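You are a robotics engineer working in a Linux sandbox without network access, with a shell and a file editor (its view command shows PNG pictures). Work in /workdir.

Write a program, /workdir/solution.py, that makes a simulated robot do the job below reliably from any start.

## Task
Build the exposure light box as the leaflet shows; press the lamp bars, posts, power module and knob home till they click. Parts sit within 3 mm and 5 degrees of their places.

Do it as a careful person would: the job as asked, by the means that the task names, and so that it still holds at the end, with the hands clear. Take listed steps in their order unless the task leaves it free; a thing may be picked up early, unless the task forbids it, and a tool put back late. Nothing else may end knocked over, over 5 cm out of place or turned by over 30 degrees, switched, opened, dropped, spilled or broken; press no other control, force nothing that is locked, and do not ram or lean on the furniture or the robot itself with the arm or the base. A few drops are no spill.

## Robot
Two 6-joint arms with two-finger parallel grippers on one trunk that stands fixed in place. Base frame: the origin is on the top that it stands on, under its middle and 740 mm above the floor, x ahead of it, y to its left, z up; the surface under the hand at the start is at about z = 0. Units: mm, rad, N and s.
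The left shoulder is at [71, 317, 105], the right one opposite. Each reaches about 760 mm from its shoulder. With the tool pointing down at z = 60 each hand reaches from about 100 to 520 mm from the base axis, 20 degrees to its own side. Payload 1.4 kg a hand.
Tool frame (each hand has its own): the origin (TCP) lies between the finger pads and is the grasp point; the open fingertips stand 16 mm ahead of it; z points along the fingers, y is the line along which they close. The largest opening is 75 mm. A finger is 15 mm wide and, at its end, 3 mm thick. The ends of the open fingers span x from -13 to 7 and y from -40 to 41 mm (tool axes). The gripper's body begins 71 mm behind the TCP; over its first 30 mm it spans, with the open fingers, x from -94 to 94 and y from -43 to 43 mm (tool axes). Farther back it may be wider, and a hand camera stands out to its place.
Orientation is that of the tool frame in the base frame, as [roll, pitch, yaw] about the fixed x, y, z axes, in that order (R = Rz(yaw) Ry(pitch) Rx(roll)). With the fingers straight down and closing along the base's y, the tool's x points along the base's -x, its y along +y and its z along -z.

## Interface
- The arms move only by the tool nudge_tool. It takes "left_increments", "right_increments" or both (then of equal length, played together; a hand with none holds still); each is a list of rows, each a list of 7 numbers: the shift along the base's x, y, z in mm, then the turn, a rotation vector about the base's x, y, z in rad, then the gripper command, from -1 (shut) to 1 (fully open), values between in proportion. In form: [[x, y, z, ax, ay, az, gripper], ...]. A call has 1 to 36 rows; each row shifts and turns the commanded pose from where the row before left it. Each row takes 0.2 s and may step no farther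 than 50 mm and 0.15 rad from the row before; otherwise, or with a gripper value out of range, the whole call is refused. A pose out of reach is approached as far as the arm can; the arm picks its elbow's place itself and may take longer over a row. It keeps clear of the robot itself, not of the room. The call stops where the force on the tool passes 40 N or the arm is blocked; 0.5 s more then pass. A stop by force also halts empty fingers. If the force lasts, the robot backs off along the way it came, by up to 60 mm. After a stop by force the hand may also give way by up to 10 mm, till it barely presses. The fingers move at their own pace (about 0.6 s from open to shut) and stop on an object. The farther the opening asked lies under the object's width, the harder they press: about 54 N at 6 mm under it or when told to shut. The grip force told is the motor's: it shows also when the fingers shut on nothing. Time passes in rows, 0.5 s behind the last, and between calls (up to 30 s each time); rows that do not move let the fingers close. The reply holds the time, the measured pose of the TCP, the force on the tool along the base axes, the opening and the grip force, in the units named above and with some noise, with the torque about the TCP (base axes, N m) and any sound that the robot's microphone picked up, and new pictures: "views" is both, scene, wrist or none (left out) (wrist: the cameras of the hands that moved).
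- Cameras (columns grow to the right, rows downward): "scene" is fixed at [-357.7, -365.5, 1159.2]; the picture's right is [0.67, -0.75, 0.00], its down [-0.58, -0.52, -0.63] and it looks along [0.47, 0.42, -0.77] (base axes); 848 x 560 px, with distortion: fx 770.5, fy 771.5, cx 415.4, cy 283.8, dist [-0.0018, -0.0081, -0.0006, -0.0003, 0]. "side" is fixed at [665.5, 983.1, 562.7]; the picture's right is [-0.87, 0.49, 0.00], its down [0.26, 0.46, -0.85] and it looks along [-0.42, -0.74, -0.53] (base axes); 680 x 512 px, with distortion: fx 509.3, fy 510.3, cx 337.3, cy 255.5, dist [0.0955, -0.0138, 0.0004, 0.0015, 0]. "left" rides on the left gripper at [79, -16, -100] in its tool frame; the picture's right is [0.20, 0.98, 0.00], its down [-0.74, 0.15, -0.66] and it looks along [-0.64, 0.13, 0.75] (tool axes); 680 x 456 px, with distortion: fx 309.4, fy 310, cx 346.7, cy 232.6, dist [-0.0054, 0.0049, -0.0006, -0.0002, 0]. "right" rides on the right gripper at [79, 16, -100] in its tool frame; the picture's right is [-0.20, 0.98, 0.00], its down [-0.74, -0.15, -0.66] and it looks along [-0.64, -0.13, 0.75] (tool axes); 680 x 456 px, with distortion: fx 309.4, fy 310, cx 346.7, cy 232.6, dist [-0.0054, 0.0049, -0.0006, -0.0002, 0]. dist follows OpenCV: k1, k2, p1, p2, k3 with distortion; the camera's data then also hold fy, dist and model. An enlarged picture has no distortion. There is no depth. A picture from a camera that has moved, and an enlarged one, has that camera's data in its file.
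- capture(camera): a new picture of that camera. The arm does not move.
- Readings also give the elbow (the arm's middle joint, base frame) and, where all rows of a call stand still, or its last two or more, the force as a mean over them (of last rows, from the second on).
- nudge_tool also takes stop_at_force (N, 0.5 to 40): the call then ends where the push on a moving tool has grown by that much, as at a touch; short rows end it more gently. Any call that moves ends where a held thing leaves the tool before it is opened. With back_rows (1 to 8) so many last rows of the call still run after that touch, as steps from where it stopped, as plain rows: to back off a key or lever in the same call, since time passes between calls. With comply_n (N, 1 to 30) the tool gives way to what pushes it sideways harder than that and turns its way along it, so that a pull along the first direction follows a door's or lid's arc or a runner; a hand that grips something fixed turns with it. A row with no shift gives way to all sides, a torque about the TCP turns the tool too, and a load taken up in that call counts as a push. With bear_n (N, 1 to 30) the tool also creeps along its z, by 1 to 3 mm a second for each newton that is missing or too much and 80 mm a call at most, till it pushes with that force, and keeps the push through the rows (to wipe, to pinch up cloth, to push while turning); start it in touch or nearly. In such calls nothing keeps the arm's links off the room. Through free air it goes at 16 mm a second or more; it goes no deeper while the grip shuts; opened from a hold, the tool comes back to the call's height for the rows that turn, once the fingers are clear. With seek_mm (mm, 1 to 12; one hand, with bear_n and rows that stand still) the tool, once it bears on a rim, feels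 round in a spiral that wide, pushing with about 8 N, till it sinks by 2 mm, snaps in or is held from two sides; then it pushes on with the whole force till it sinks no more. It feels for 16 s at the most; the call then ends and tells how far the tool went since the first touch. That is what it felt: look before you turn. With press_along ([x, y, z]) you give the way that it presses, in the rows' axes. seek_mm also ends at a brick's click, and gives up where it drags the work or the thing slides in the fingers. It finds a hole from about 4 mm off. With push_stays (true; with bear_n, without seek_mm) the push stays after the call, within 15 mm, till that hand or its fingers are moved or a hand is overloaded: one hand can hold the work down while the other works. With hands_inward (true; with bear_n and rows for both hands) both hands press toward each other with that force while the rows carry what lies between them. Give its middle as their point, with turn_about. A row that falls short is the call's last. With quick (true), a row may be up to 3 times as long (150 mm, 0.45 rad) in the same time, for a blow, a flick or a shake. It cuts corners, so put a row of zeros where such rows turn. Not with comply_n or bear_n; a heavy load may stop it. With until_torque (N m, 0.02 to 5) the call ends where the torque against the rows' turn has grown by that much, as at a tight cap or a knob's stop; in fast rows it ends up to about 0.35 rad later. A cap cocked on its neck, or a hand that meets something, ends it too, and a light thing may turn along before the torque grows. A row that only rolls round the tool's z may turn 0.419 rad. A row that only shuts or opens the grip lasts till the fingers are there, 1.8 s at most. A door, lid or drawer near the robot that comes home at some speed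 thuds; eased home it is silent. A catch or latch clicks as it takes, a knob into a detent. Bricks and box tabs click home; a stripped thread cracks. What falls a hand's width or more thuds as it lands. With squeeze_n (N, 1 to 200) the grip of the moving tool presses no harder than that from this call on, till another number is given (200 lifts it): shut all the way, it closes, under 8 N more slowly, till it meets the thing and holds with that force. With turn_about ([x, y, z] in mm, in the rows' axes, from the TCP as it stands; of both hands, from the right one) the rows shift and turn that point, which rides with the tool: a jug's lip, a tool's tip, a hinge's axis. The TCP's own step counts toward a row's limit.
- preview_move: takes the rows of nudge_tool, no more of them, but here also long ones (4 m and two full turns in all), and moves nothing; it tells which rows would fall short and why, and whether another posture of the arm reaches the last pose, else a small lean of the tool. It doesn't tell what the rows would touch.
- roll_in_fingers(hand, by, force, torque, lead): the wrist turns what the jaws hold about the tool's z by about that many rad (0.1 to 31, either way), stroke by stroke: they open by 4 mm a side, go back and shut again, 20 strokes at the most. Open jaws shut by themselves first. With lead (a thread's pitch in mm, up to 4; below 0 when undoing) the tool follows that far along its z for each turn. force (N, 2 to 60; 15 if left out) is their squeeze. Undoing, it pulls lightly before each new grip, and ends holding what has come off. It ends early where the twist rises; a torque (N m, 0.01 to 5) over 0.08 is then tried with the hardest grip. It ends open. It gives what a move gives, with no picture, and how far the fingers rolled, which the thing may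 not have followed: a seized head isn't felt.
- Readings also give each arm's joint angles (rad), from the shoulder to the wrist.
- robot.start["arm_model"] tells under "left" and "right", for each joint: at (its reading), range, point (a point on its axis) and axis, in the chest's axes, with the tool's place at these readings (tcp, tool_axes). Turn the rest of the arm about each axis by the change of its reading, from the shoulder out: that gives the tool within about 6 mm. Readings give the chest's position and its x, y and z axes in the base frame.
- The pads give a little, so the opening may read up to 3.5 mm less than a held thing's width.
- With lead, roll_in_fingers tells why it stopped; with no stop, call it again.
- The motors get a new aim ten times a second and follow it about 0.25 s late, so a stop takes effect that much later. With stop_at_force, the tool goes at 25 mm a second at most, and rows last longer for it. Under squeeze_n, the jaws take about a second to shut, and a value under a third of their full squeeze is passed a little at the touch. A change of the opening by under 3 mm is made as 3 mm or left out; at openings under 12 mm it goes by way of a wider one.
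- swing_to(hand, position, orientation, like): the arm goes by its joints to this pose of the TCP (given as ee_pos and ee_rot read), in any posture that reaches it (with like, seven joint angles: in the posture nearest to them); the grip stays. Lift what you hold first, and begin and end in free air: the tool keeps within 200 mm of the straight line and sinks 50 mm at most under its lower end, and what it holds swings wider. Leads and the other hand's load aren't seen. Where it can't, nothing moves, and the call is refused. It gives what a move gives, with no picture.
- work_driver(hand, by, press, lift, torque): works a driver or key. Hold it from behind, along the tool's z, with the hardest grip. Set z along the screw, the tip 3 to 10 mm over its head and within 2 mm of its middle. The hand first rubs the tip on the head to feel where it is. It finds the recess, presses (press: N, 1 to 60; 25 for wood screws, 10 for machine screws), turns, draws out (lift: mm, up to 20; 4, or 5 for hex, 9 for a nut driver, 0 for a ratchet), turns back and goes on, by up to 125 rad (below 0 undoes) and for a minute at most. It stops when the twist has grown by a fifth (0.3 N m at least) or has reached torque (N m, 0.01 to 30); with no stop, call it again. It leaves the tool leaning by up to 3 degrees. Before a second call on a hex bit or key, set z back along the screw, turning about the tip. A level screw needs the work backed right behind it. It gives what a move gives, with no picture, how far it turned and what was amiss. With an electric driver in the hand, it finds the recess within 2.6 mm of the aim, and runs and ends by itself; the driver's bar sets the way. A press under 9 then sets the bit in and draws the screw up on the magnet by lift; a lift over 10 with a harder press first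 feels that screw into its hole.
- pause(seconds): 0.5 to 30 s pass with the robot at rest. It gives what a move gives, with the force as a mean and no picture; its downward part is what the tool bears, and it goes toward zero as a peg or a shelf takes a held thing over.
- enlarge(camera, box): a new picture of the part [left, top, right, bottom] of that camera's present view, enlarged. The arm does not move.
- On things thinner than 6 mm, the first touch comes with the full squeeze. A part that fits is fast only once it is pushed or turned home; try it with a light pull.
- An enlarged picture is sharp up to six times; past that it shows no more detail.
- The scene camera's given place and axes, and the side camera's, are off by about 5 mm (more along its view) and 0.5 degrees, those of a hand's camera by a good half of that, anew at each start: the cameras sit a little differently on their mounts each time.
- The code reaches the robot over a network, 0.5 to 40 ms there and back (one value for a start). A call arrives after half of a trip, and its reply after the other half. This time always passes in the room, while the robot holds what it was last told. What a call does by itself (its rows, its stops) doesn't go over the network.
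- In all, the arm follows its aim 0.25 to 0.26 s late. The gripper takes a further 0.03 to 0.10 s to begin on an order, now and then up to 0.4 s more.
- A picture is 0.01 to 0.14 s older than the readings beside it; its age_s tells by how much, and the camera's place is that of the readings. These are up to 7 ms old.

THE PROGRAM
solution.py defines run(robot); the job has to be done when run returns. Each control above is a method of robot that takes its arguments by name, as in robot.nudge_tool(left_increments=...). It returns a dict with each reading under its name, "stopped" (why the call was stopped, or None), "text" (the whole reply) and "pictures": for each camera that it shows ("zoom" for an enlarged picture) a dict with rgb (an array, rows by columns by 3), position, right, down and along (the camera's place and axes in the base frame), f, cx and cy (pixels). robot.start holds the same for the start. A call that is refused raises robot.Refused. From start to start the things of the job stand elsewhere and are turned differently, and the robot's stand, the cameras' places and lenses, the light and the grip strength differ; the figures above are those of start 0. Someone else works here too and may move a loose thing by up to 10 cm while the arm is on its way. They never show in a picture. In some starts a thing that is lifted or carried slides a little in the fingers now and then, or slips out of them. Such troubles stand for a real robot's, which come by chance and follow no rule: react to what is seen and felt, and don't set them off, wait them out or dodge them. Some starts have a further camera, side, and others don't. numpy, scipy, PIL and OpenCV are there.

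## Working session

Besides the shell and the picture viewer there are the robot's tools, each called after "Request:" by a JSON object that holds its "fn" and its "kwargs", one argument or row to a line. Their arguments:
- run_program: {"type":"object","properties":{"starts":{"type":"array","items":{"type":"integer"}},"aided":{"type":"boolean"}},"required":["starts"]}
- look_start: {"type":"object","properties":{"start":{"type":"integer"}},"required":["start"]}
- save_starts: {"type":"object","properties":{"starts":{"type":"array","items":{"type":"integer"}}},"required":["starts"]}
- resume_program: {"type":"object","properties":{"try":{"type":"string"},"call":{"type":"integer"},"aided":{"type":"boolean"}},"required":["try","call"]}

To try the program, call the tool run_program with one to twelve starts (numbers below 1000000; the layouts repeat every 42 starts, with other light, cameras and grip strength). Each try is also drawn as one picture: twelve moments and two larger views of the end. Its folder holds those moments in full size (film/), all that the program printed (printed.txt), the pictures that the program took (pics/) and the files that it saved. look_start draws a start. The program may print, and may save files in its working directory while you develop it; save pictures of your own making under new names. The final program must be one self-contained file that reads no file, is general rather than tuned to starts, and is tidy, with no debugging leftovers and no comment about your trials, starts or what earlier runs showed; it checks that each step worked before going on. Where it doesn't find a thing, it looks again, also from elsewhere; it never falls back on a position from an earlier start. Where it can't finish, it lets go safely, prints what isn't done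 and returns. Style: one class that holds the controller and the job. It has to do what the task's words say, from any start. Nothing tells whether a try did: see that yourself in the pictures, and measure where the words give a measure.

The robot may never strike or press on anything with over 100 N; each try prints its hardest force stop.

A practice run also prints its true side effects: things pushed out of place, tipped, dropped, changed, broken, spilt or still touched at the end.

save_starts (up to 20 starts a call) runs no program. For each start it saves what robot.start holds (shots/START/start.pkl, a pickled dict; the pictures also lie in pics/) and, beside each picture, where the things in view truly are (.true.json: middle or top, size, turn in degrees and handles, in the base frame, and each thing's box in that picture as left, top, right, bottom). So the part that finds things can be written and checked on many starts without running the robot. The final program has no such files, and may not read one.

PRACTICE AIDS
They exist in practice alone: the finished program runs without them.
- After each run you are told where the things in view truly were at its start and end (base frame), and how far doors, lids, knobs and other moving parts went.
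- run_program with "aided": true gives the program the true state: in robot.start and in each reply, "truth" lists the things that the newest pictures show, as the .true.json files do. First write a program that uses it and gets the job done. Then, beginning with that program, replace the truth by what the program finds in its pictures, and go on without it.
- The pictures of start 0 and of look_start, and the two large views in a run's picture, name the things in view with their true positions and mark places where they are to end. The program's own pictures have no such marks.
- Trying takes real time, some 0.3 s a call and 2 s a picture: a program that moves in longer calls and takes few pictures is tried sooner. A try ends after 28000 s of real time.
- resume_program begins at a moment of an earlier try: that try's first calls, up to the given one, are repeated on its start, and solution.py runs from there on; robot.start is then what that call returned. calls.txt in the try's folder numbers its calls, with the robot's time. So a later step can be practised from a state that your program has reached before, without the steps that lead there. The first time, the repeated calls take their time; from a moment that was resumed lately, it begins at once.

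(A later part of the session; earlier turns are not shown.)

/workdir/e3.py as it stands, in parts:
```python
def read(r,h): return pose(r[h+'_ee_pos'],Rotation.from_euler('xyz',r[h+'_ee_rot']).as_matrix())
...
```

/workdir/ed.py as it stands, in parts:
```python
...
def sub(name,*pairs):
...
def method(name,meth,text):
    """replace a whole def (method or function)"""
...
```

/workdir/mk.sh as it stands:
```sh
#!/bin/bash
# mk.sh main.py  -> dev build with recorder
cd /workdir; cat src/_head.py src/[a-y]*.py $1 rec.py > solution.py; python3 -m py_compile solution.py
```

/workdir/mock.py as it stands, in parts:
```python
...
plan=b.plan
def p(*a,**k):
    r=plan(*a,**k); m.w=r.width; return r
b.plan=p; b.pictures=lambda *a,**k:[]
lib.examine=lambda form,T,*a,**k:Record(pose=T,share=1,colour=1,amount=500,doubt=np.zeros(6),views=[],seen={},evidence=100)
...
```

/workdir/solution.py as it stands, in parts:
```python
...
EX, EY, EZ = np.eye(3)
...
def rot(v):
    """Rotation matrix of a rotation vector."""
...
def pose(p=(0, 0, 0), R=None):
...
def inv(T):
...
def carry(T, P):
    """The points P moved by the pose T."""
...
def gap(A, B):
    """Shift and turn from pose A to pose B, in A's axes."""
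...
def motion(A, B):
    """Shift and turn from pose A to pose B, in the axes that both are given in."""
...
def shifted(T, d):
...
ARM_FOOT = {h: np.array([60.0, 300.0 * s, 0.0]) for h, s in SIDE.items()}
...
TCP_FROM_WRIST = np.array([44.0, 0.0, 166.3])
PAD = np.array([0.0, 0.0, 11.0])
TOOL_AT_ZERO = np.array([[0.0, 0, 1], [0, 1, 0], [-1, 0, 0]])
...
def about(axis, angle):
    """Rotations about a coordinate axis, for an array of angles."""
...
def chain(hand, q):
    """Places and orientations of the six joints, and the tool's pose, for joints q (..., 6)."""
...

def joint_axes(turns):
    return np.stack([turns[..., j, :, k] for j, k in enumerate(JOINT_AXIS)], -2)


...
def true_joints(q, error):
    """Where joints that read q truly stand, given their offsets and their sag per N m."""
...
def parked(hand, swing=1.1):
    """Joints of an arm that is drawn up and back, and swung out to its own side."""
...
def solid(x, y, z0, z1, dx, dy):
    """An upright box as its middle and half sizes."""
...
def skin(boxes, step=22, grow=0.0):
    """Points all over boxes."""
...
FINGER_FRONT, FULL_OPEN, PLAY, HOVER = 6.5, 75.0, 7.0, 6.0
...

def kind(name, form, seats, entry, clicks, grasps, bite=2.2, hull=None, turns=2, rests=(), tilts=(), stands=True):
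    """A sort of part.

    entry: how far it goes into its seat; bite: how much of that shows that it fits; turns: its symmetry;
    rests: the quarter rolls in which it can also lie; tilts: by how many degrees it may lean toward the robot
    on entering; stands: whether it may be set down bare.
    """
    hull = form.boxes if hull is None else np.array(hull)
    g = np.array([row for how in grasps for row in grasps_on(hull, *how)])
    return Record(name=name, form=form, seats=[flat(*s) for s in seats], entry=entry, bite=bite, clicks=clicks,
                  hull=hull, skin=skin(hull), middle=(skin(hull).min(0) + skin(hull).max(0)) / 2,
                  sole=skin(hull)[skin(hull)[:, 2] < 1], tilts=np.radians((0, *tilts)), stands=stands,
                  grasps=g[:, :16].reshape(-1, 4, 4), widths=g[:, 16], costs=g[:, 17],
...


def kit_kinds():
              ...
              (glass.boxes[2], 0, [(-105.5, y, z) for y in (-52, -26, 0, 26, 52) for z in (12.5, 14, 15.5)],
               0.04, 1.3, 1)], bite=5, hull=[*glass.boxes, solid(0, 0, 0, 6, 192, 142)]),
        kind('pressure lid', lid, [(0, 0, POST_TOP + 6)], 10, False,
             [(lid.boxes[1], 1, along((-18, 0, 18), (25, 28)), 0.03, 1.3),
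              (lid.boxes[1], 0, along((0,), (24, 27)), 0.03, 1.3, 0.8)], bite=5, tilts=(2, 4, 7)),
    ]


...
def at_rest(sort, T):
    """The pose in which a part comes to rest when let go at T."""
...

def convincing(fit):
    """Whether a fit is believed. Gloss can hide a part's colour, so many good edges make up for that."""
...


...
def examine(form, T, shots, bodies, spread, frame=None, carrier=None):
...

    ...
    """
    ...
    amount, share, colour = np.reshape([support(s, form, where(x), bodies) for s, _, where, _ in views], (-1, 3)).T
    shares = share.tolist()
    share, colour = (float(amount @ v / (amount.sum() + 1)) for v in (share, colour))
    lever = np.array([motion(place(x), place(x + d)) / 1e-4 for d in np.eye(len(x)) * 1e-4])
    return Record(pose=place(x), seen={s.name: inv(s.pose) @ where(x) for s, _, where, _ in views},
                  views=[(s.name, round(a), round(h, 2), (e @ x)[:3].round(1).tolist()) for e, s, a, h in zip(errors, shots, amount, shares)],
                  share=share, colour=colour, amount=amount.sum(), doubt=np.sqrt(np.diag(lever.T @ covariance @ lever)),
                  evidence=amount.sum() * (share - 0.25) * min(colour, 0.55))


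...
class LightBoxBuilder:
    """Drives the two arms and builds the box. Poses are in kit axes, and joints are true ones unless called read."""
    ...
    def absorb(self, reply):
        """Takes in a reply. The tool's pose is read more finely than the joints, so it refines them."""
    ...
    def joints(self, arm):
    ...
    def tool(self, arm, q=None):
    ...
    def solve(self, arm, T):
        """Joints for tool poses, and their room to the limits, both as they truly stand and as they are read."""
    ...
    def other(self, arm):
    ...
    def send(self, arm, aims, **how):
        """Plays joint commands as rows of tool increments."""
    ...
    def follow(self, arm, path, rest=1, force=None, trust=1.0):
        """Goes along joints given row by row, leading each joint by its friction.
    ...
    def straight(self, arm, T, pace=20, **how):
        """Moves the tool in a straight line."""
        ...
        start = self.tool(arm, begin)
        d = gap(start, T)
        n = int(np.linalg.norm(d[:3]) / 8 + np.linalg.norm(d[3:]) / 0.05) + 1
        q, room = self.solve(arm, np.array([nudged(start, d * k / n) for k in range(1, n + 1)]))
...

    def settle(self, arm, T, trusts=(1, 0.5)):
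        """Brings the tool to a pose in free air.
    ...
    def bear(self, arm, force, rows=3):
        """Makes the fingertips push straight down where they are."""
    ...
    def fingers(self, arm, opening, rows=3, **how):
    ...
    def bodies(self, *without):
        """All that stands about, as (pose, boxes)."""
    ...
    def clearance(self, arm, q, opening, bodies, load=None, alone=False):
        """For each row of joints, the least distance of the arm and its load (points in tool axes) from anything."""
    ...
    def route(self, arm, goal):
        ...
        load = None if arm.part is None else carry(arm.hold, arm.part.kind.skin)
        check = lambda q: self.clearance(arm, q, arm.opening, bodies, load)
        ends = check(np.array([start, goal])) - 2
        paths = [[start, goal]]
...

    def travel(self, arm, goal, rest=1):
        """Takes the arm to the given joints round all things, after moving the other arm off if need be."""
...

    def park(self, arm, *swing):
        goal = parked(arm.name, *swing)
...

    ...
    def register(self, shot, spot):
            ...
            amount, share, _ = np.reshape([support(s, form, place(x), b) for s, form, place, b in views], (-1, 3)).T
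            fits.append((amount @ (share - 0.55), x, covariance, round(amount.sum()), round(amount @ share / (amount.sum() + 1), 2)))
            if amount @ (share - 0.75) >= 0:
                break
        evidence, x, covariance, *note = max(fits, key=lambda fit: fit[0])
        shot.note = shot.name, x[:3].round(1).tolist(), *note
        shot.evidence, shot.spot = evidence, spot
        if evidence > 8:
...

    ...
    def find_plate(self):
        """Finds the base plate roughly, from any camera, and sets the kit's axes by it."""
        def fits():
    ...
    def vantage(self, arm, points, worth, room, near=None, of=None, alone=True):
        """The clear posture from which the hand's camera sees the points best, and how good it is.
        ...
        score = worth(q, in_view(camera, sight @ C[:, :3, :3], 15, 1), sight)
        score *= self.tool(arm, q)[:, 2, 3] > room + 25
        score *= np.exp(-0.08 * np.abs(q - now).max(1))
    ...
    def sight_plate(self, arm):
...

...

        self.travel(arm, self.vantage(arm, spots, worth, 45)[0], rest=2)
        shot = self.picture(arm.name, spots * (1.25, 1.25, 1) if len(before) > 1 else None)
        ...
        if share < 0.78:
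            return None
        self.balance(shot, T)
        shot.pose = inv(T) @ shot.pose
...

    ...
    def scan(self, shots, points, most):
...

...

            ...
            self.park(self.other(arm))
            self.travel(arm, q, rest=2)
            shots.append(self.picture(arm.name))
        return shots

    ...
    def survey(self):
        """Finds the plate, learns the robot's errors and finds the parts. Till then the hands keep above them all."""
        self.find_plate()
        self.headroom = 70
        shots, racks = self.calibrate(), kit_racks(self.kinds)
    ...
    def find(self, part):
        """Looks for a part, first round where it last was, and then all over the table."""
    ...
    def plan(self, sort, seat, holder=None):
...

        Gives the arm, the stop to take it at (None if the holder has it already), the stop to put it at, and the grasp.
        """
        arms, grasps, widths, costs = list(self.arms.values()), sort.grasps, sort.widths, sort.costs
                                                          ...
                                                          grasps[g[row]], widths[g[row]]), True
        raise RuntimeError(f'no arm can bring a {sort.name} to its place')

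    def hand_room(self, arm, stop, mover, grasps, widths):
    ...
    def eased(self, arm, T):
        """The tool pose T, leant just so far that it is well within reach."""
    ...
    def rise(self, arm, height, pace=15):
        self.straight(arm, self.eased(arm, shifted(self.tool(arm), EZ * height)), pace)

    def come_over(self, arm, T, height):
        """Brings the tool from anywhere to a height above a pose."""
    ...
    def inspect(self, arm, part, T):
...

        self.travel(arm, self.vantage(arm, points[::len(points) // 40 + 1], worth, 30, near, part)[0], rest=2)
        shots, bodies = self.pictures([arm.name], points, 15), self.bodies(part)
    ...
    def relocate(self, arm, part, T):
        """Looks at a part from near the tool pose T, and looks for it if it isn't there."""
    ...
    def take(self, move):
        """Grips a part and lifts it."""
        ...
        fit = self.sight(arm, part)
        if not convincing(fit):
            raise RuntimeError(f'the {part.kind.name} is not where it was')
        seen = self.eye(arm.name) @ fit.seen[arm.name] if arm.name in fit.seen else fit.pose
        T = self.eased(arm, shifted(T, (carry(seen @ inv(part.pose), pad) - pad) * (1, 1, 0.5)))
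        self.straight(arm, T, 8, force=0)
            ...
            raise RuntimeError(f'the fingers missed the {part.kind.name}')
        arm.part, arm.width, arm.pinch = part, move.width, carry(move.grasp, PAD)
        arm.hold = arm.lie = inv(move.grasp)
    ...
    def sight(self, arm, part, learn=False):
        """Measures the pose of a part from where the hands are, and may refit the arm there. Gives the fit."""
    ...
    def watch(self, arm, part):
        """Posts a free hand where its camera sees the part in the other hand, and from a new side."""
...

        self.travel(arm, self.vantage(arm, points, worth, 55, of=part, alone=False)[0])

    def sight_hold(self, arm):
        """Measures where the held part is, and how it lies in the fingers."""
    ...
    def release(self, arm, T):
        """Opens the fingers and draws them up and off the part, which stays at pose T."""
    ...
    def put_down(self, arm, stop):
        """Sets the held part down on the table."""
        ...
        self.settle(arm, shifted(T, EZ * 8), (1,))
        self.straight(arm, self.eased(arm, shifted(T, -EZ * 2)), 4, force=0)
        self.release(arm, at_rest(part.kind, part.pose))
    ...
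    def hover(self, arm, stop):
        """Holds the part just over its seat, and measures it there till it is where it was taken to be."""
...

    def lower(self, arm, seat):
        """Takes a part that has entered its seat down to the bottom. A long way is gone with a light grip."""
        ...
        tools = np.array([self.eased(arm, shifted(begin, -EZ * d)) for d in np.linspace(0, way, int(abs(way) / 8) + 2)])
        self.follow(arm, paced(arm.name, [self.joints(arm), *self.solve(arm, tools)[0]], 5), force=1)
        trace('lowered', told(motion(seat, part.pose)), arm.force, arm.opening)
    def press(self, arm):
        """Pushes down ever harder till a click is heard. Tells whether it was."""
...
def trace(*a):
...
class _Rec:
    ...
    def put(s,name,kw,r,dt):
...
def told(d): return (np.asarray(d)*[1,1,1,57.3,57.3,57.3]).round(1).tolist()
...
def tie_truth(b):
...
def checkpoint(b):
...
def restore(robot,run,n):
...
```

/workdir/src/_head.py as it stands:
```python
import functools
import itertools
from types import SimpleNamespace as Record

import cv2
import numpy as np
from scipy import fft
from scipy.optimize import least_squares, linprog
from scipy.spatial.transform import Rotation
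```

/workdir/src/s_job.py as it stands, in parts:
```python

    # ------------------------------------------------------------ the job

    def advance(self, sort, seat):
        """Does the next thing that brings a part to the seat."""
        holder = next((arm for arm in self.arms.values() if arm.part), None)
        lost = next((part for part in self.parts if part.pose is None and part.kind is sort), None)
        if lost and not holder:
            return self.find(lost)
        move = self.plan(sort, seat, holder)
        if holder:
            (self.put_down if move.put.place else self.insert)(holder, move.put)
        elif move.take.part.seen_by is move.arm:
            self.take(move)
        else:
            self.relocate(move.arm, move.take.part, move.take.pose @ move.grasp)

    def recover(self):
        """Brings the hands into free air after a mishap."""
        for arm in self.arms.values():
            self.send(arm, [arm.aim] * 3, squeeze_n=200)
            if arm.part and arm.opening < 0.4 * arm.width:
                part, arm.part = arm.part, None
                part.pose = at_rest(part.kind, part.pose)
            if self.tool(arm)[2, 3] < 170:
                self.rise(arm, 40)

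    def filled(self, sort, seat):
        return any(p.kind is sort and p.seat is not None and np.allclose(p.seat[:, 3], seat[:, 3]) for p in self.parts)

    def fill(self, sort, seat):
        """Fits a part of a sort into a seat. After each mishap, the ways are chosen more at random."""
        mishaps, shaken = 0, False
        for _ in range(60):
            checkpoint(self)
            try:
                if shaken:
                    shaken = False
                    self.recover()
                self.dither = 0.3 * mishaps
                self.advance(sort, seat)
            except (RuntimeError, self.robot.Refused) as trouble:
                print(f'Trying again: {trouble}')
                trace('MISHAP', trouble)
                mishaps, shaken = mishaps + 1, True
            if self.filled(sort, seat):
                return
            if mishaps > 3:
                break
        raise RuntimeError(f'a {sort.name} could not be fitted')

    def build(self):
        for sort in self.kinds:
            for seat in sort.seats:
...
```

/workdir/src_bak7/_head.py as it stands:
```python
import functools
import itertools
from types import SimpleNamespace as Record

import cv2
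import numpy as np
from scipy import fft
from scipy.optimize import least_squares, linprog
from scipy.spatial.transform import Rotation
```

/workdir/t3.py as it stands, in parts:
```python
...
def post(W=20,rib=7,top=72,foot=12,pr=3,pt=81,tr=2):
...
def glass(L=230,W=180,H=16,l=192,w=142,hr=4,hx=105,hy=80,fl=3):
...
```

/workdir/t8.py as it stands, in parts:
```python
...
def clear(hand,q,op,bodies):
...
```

```bash
cd /workdir && cat > e_.py <<'E'
from ed import *
sub('a_geom',"PAD = np.array([0.0, 0.0, 11.0])","PAD, TIP = EZ * 11, EZ * 16")
sub('m_class',
"""        d = gap(start, T)
""","""        d = gap(start, self.eased(arm, T))
""",
"""        check = lambda q: self.clearance(arm, q, arm.opening, bodies, load)
""","""        check = lambda q: np.minimum(self.clearance(arm, q, arm.opening, bodies, load), wrist_radius(q) - 60)
""",
"""    def park(self, arm, *swing):""",
'''    def post(self, arm, q):
        """Takes a hand's camera to a vantage, or as far toward it as it can go."""
        try:
            self.travel(arm, q, rest=2)
        except RuntimeError as trouble:
            print(f'Looking from elsewhere: {trouble}')
            self.send(arm, [arm.aim] * 2)

    def park(self, arm, *swing):''')
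sub('a_geom',"def joint_axes(turns):",
'''def wrist_radius(q):
    """How far the wrist stands ahead of the first joint's axis, near which the arm can't be steered."""
    wrist = chain('left', q)[0][..., 4, :] - ARM_FOOT['left']
    return wrist[..., 0] * np.cos(q[..., 0]) + wrist[..., 1] * np.sin(q[..., 0])


def joint_axes(turns):''')
sub('n_look',"self.travel(arm, self.vantage(arm, spots, worth, 45)[0], rest=2)","self.post(arm, self.vantage(arm, spots, worth, 45)[0])",
"            self.travel(arm, q, rest=2)\n","            self.post(arm, q)\n",
"score *= self.tool(arm, q)[:, 2, 3] > room + 25","score *= (self.tool(arm, q)[:, 2, 3] > room + 25) & (wrist_radius(q) > 90)")
sub('q_handle',"self.travel(arm, self.vantage(arm, points[::len(points) // 40 + 1], worth, 30, near, part)[0], rest=2)","self.post(arm, self.vantage(arm, points[::len(points) // 40 + 1], worth, 30, near, part)[0])",
"self.travel(arm, self.vantage(arm, points, worth, 55, of=part, alone=False)[0])","self.post(arm, self.vantage(arm, points, worth, 55, of=part, alone=False)[0])",
"self.straight(arm, self.eased(arm, shifted(self.tool(arm), EZ * height)), pace)","self.straight(arm, shifted(self.tool(arm), EZ * height), pace)",
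"T = self.eased(arm, shifted(T, (carry(seen @ inv(part.pose), pad) - pad) * (1, 1, 0.5)))","T = shifted(T, (carry(seen @ inv(part.pose), pad) - pad) * (1, 1, 0.5))",
"self.straight(arm, self.eased(arm, shifted(T, -EZ * 2)), 4, force=0)","self.straight(arm, shifted(T, -EZ * 2), 4, force=0)",
"""        if not convincing(fit):
            raise RuntimeError(f'the {part.kind.name} is not made out""","""        if not convincing(fit, held=True):
            raise RuntimeError(f'the {part.kind.name} is not made out""",
"arm.part, arm.width, arm.pinch = part, move.width, carry(move.grasp, PAD)","arm.part, arm.source, arm.width, arm.pinch = part, move.take, move.width, carry(move.grasp, PAD)")
method('d_vision','convincing','''
def convincing(fit, held=False):
    """Whether a fit is believed. Gloss can hide a part's colour; many good edges or a grip on it make up for that."""
    enough = 0.56 if fit.colour > 0.35 or held else 0.7 if fit.colour > 0.1 or fit.amount > 250 else 1
    return fit.amount > 25 and fit.share > enough
''')
method('r_fit','enter','''
    def enter(self, arm, stop, loose):
        """Sets the held part lightly on the mouth of its seat, again and again till it sinks in.

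        A loose grip lets a part that has to come aslant lie flat there.
        """
        part, sort, trim, seen = arm.part, arm.part.kind, np.zeros(3), 0
        sunk = lambda: (carry(stop.pose, sort.sole) - carry(part.pose, sort.sole))[:, 2].min()
        self.come_over(arm, stop.pose @ inv(arm.hold), 25)
        self.watch(self.other(arm), part)
        self.sight_hold(arm)
        for attempt in range(16):
            if attempt >= seen:
                self.hover(arm, stop)
                seen = attempt + 4 * (sort.clicks and not loose)
            aim = shifted(stop.pose, np.r_[self.random.normal(size=2) * min(0.08 * attempt, 0.8), 0])
            T = shifted(aim, trim) @ inv(arm.hold)
            self.settle(arm, shifted(T, EZ * HOVER), (0.3,))
            self.straight(arm, shifted(T, -EZ * (sort.bite + 3)), 3, force=0)
            trim += 0.3 * np.clip(aim[:3, 3] - part.pose[:3, 3], -2, 2) * (1, 1, 0)
            trace('land', attempt, told(motion(stop.pose, part.pose)), sunk(), arm.force)
            if loose:
                self.fingers(arm, 0, squeeze_n=4)
                self.follow(arm, [true_joints(arm.goal, arm.error)] * 4, force=2.5)
                trace('  loose', told(motion(stop.pose, part.pose)), sunk())
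            elif not sort.clicks:
                self.sight_hold(arm)
                trace('  seen', told(motion(stop.pose, part.pose)), sunk())
            if sunk() > sort.bite:
                return
            if loose:
                self.bear(arm, 0)
                self.fingers(arm, 0, squeeze_n=200)
            self.straight(arm, shifted(T, EZ * (HOVER + 6 * (not sort.clicks))), 10, rest=0, force=0)
        raise RuntimeError(f'the {sort.name} does not go into its seat')
''')
method('r_fit','insert','''
    def centre(self, arm, seat):
        """Sets a part that has play in its seat down anew till it lies in the middle."""
        trim = np.zeros(3)
        for _ in range(5):
            miss = (arm.part.pose - seat)[:3, 3] * (1, 1, 0)
            trace('centre', miss)
            if np.linalg.norm(miss) < 0.8:
                break
            trim -= 0.6 * miss.clip(-2, 2)
            T = shifted(seat, trim) @ inv(arm.hold)
            self.straight(arm, shifted(T, EZ * 4), 3, rest=0, force=0)
            self.straight(arm, shifted(T, -EZ * 1.5), 3, force=0)

    def tamp(self, arm, part):
        """Presses a part that lies in its seat home with the shut fingertips. Tells whether it clicked."""
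        top = carry(part.pose, EZ * part.kind.skin[:, 2].max())
        leans = self.random.normal(size=(3000, 3)) * (0.2, 0.2, 0)
        spins = about(2, self.random.uniform(-np.pi, np.pi, len(leans))) @ rot(EY * np.pi)
        tools = np.array([pose(top - R @ TIP, R) for R in Rotation.from_rotvec(leans).as_matrix() @ spins])
        q, room = self.solve(arm, tools)
        best = np.argsort(0.15 / (room.clip(-0.09) + 0.1) + 4 * (leans ** 2).sum(1))[:100]
        T = tools[best[np.minimum(self.clearance(arm, q[best], 0, self.bodies(part), alone=True), 4).argmax()]]
        self.fingers(arm, 0, 4)
        self.come_over(arm, T, 25)
        self.settle(arm, shifted(T, EZ * 8))
        self.straight(arm, shifted(T, -EZ * 3), 3, force=0)
        trace('tamp', told(motion(T, self.tool(arm))), np.degrees(np.arccos(-T[2, 2])))
        clicked = self.press(arm)
        self.bear(arm, 0)
        self.rise(arm, 30, 8)
        return clicked

    def insert(self, arm, stop):
        """Fits the held part into its seat, lets go, and checks that it sits there."""
        part, sort, self.heard = arm.part, arm.part.kind, ''
        loose = sort.clicks and stop.pose[2, 2] < np.cos(0.05)
        self.enter(arm, stop, loose)
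        if not loose:
            self.lower(arm, stop.seat)
            if sort.clicks:
                self.press(arm)
            elif sort.stands:
                self.centre(arm, stop.seat)
        self.release(arm, stop.seat)
        fit, clicked = self.sight(arm, part, learn=True), 'snap' in self.heard
        trace('SEATED', sort.name, clicked, told(motion(stop.seat, fit.pose)))
        if convincing(fit):
            part.pose = fit.pose
        elif not clicked:
            self.rise(arm, sort.entry)
            self.relocate(arm, part, self.tool(arm))
        miss = carry(part.pose, sort.skin) - carry(stop.seat, sort.skin)
        if sort.clicks:
            home = clicked or (np.abs(miss) < (2.5, 2.5, sort.entry + 2)).all() and self.tamp(arm, part)
        else:
            home = np.abs(miss).max() < 3.5 and np.linalg.norm(miss.mean(0) * (1, 1, 0.7)) < 2.4
        if not home:
            raise RuntimeError(f'the {sort.name} did not go home')
        part.pose = part.seat = stop.seat
''')
open('/workdir/src/s_job.py','w').write('''
    # ------------------------------------------------------------ the job

    def advance(self, sort, seat):
        """Does the next thing that brings a part to the seat."""
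        holder = next((arm for arm in self.arms.values() if arm.part), None)
        lost = next((part for part in self.parts if part.pose is None and part.kind is sort), None)
        if lost and not holder:
            return self.find(lost)
        move = self.plan(sort, seat, holder)
        if move is None:
            if holder:
                self.put_down(holder, holder.source)
            else:
                for part in [part for part in self.parts if part.kind is sort and part.seat is None]:
                    self.find(part)
            raise RuntimeError(f'no arm can bring a {sort.name} to its place')
        if holder:
            (self.put_down if move.put.place else self.insert)(holder, move.put)
        elif move.take.part.seen_by is move.arm:
            self.take(move)
        else:
            self.relocate(move.arm, move.take.part, move.take.pose @ move.grasp)

    def recover(self):
        """Brings the hands into free air after a mishap."""
        for arm in self.arms.values():
            self.send(arm, [arm.aim] * 3, squeeze_n=200)
            if arm.part and arm.opening < 0.4 * arm.width:
                part, arm.part = arm.part, None
                part.pose = at_rest(part.kind, part.pose)
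            if self.tool(arm)[2, 3] < 170:
                self.rise(arm, 40)

    def filled(self, sort, seat):
        return any(p.kind is sort and p.seat is not None and np.allclose(p.seat[:, 3], seat[:, 3]) for p in self.parts)

    def persist(self, step, done, tries):
        """Repeats a step till the aim is reached, and tells whether it was. Mishaps make the choices more random."""
        mishaps, shaken = 0, False
        for _ in range(12 * tries):
            if done() or mishaps == tries:
                break
            checkpoint(self)
            try:
                if shaken:
                    shaken = False
                    self.recover()
                self.dither = 0.25 * mishaps
                step()
            except (RuntimeError, self.robot.Refused) as trouble:
                print(f'Mishap: {trouble}')
                trace('MISHAP', trouble)
                mishaps, shaken = mishaps + 1, True
        return done()

    def withdraw(self):
        """Puts back what the hands still hold, and takes them clear of the work."""
        self.recover()
        for arm in self.arms.values():
            if arm.part:
                self.put_down(arm, arm.source)
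        for arm in sorted(self.arms.values(), key=lambda arm: -self.tool(arm)[2, 3]):
            self.travel(arm, parked(arm.name))

    def withdrawn(self):
        return all(not a.part and np.abs(self.joints(a) - parked(a.name)).max() < 0.1 for a in self.arms.values())

    def build(self):
        """Does the whole job in the leaflet's order, and tells what is left undone."""
        steps = [(sort, seat) for sort in self.kinds for seat in sort.seats]
        if self.persist(self.survey, lambda: any(part.pose is not None for part in self.parts), 3):
            for step in steps:
                if not self.persist(functools.partial(self.advance, *step), functools.partial(self.filled, *step), 6):
                    break
        self.persist(self.withdraw, self.withdrawn, 3)
        missing = [sort.name for sort, seat in steps if not self.filled(sort, seat)]
        print('Not fitted: ' + ', '.join(missing) if missing else 'The light box is built.')
''')
sub('p_plan',"        raise RuntimeError(f'no arm can bring a {sort.name} to its place')\n","        return None\n",
"the stop to put it at, and the grasp.\n","the stop to put it at, and the grasp;\n        or None if there is no way.\n")
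E
python3 e_.py
cat > e9.py <<'E'


def run(robot):
    if robot.start['t']>5:
        r,n=open('/workdir/resume.txt').read().split(); b=restore(robot,r,int(n)); b.absorb(robot.start)
    else:
        b=LightBoxBuilder(robot); b.survey(); tie_truth(b)
    b.build()
E
cat > final.py <<'E'
# writes the clean solution.py
import glob,re,ast
s=''.join(open(f).read() for f in ['/workdir/src/_head.py']+sorted(glob.glob('/workdir/src/[a-y]*.py')))
s=''.join(l for l in s.splitlines(True) if not re.match(r'\s*(trace|checkpoint)\(',l) and not l.rstrip().endswith('# DEV'))
s+='\n\ndef run(robot):\n    LightBoxBuilder(robot).build()\n'
ast.parse(s); open('/workdir/solution.py','w').write(s); print(len(s.splitlines()),'lines; long:',[i+1 for i,l in enumerate(s.splitlines()) if len(l)>120])
E
python3 - <<'E'
from ed import *
sub('d_vision',"    shares = share.tolist()\n","    shares = share.tolist()  # DEV\n","zip(errors, shots, amount, shares)],\n","zip(errors, shots, amount, shares)],  # DEV\n")
sub('n_look',"""            fits.append((amount @ (share - 0.55), x, covariance, round(amount.sum()), round(amount @ share / (amount.sum() + 1), 2)))""",
"""            fits.append((amount @ (share - 0.55), x, covariance))""",
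"""        evidence, x, covariance, *note = max(fits, key=lambda fit: fit[0])
        shot.note = shot.name, x[:3].round(1).tolist(), *note
""","""        evidence, x, covariance = max(fits, key=lambda fit: fit[0])
        shot.note = shot.name, x[:3].round(1).tolist(), round(evidence)  # DEV
""")
E
sed -i 's/^b.plan=p; /b.plan=p; /; s/r=plan(\*a,\*\*k); m.w=r.width; return r/r=plan(*a,**k); m.w=r.width if r else m.w; return r/' mock.py
for s in 0 2; do (timeout 560 python3 mock.py $s MISHAP tamp centre 2>&1 | tail -8 | cut -c1-200) & done; wait
```

```text
The light box is built.
centre [-0.76 -0.74 -0.  ]
centre [ 0.76  0.56 -0.  ]
centre [-0.06  0.21 -0.  ]
centre [-0.12 -3.47 -0.  ]
centre [ 0.13  1.15 -0.  ]
centre [-0.01  0.49 -0.  ]
0 ok 442 calls 822 s; cpu 24 9 detours
The light box is built.
centre [ 0.11 -0.99 -0.  ]
centre [-0.09  0.66 -0.  ]
centre [ 0.37 -3.21 -0.  ]
centre [-0.22  1.26 -0.  ]
centre [-0.11  0.53 -0.  ]
2 ok 437 calls 752 s; cpu 28 5 detours
```

```bash
cd /workdir && cat > e_.py <<'E'
from ed import *
method('s_job','persist','''
    def fill(self, sort, seat):
        for _ in range(16):
            if self.filled(sort, seat):
                return
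            checkpoint(self)
            self.advance(sort, seat)
        raise RuntimeError(f'a {sort.name} gets no nearer to its place')

    def persist(self, tries, step, *details):
        """Does a step, over again and with more random choices after each mishap. Tells whether it got done."""
        for mishaps in range(tries):
            try:
                if mishaps:
                    self.recover()
                self.dither = 0.25 * mishaps
                step(*details)
                return True
            except (RuntimeError, ValueError, self.robot.Refused) as trouble:
                print(f'Mishap: {trouble}')
                trace('MISHAP', repr(trouble) if isinstance(trouble, RuntimeError) else __import__('traceback').format_exc())
        return False
''')
method('s_job','withdrawn','')
method('s_job','build','''
    def build(self):
        """Does the whole job in the leaflet's order, and tells what is left undone."""
        steps = [(sort, seat) for sort in self.kinds for seat in sort.seats]
        ready = self.persist(2, self.find_plate) and self.persist(3, self.survey)
        while ready and steps and self.persist(6, self.fill, *steps[0]):
            steps.pop(0)
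        if not self.persist(3, self.withdraw):
            print('The hands could not be taken clear.')
        print('Not fitted: ' + ', '.join(sort.name for sort, _ in steps) if steps else 'The light box is built.')
''')
sub('s_job',"\n\n\n\n    def build","\n\n    def build")
sub('o_find','''"""Finds the plate, learns the robot's errors and finds the parts. Till then the hands keep above them all."""
        self.find_plate()
''','''"""Learns the robot's errors and finds the parts. Till then the hands keep above them all."""
''')
sub('r_fit',"*self.solve(arm, tools)[0]], 5), force=1)","*self.solve(arm, tools)[0]], 5), force=force)",
"def lower(self, arm, seat):","def lower(self, arm, seat, force):",
"""        if not loose:
            self.lower(arm, stop.seat)
            if sort.clicks:
                self.press(arm)
            elif sort.stands:
                self.centre(arm, stop.seat)
""","""        if sort.floats:
            self.lower(arm, stop.seat, 0)
            self.centre(arm, stop.seat)
        elif not loose:
            self.lower(arm, stop.seat, 1)
            if sort.clicks:
                self.press(arm)
""")
sub('c_kit',"tilts=(), stands=True):","tilts=(), stands=True,\n         floats=False):",
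"stands: whether it may be set down bare.","stands: whether it may be set down bare; floats: whether its seat leaves it much play.",
"stands=stands,","stands=stands, floats=floats,",
"bite=5, hull=[*glass.boxes, solid(0, 0, 0, 6, 192, 142)])","bite=5, hull=[*glass.boxes, solid(0, 0, 0, 6, 192, 142)], floats=True)",
"bite=5, tilts=(2, 4, 7))","bite=5, tilts=(2, 4, 7), floats=True)")
E
python3 e_.py; tail -32 src/s_job.py
cat > e9.py <<'E'


def run(robot):
    if robot.start['t']>5:
        r,n=open('/workdir/resume.txt').read().split(); b=restore(robot,r,int(n)); b.absorb(robot.start)
        LightBoxBuilder.find_plate=LightBoxBuilder.survey=lambda b:None
    else:
        b=LightBoxBuilder(robot); s=LightBoxBuilder.survey; LightBoxBuilder.survey=lambda b:(s(b),tie_truth(b))
    b.build()
E
for s in 0 7; do (timeout 560 python3 mock.py $s MISHAP tamp centre 2>&1 | tail -8 | cut -c1-200) & done; wait; python3 final.py; ./mk.sh e9.py
```

```text
    def persist(self, tries, step, *details):
        """Does a step, over again and with more random choices after each mishap. Tells whether it got done."""
        for mishaps in range(tries):
            try:
                if mishaps:
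                    self.recover()
                self.dither = 0.25 * mishaps
                step(*details)
                return True
            except (RuntimeError, ValueError, self.robot.Refused) as trouble:
                print(f'Mishap: {trouble}')
                trace('MISHAP', repr(trouble) if isinstance(trouble, RuntimeError) else __import__('traceback').format_exc())
        return False

    def withdraw(self):
        """Puts back what the hands still hold, and takes them clear of the work."""
        self.recover()
        for arm in self.arms.values():
            if arm.part:
                self.put_down(arm, arm.source)
        for arm in sorted(self.arms.values(), key=lambda arm: -self.tool(arm)[2, 3]):
            self.travel(arm, parked(arm.name))

    def build(self):
        """Does the whole job in the leaflet's order, and tells what is left undone."""
        steps = [(sort, seat) for sort in self.kinds for seat in sort.seats]
        ready = self.persist(2, self.find_plate) and self.persist(3, self.survey)
        while ready and steps and self.persist(6, self.fill, *steps[0]):
            steps.pop(0)
        if not self.persist(3, self.withdraw):
            print('The hands could not be taken clear.')
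        print('Not fitted: ' + ', '.join(sort.name for sort, _ in steps) if steps else 'The light box is built.')
                                 ~~~~^^
  File "/tmp/all.py", line 1242, in fits
    yield self.locate_plate(self.picture(name), (450, 0), (480, 800), 2 * np.pi)
                            ~~~~~~~~~~~~^^^^^^
  File "/tmp/all.py", line 1166, in picture
    shot = shot_of(self.robot.capture(camera=name)['pictures'][name])
                   ^^^^^^^^^^^^^^^^^^
AttributeError: 'M' object has no attribute 'capture'
                                 ~~~~^^
  File "/tmp/all.py", line 1242, in fits
    yield self.locate_plate(self.picture(name), (450, 0), (480, 800), 2 * np.pi)
                            ~~~~~~~~~~~~^^^^^^
  File "/tmp/all.py", line 1166, in picture
    shot = shot_of(self.robot.capture(camera=name)['pictures'][name])
                   ^^^^^^^^^^^^^^^^^^
AttributeError: 'M' object has no attribute 'capture'
1886 lines; long: [637, 964, 1094, 1261, 1435]
```

```bash
cd /workdir && sed -i 's/^b.plan=p; /b.find_plate=b.survey=lambda:0; b.plan=p; /' mock.py && for s in 0 7; do (timeout 560 python3 mock.py $s MISHAP tamp 2>&1 | tail -8 | cut -c1-200) & done; wait; ./mk.sh e9.py
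```

```text
The light box is built.
0 ok 434 calls 811 s; cpu 23 9 detours
The light box is built.
7 ok 434 calls 815 s; cpu 24 9 detours
```

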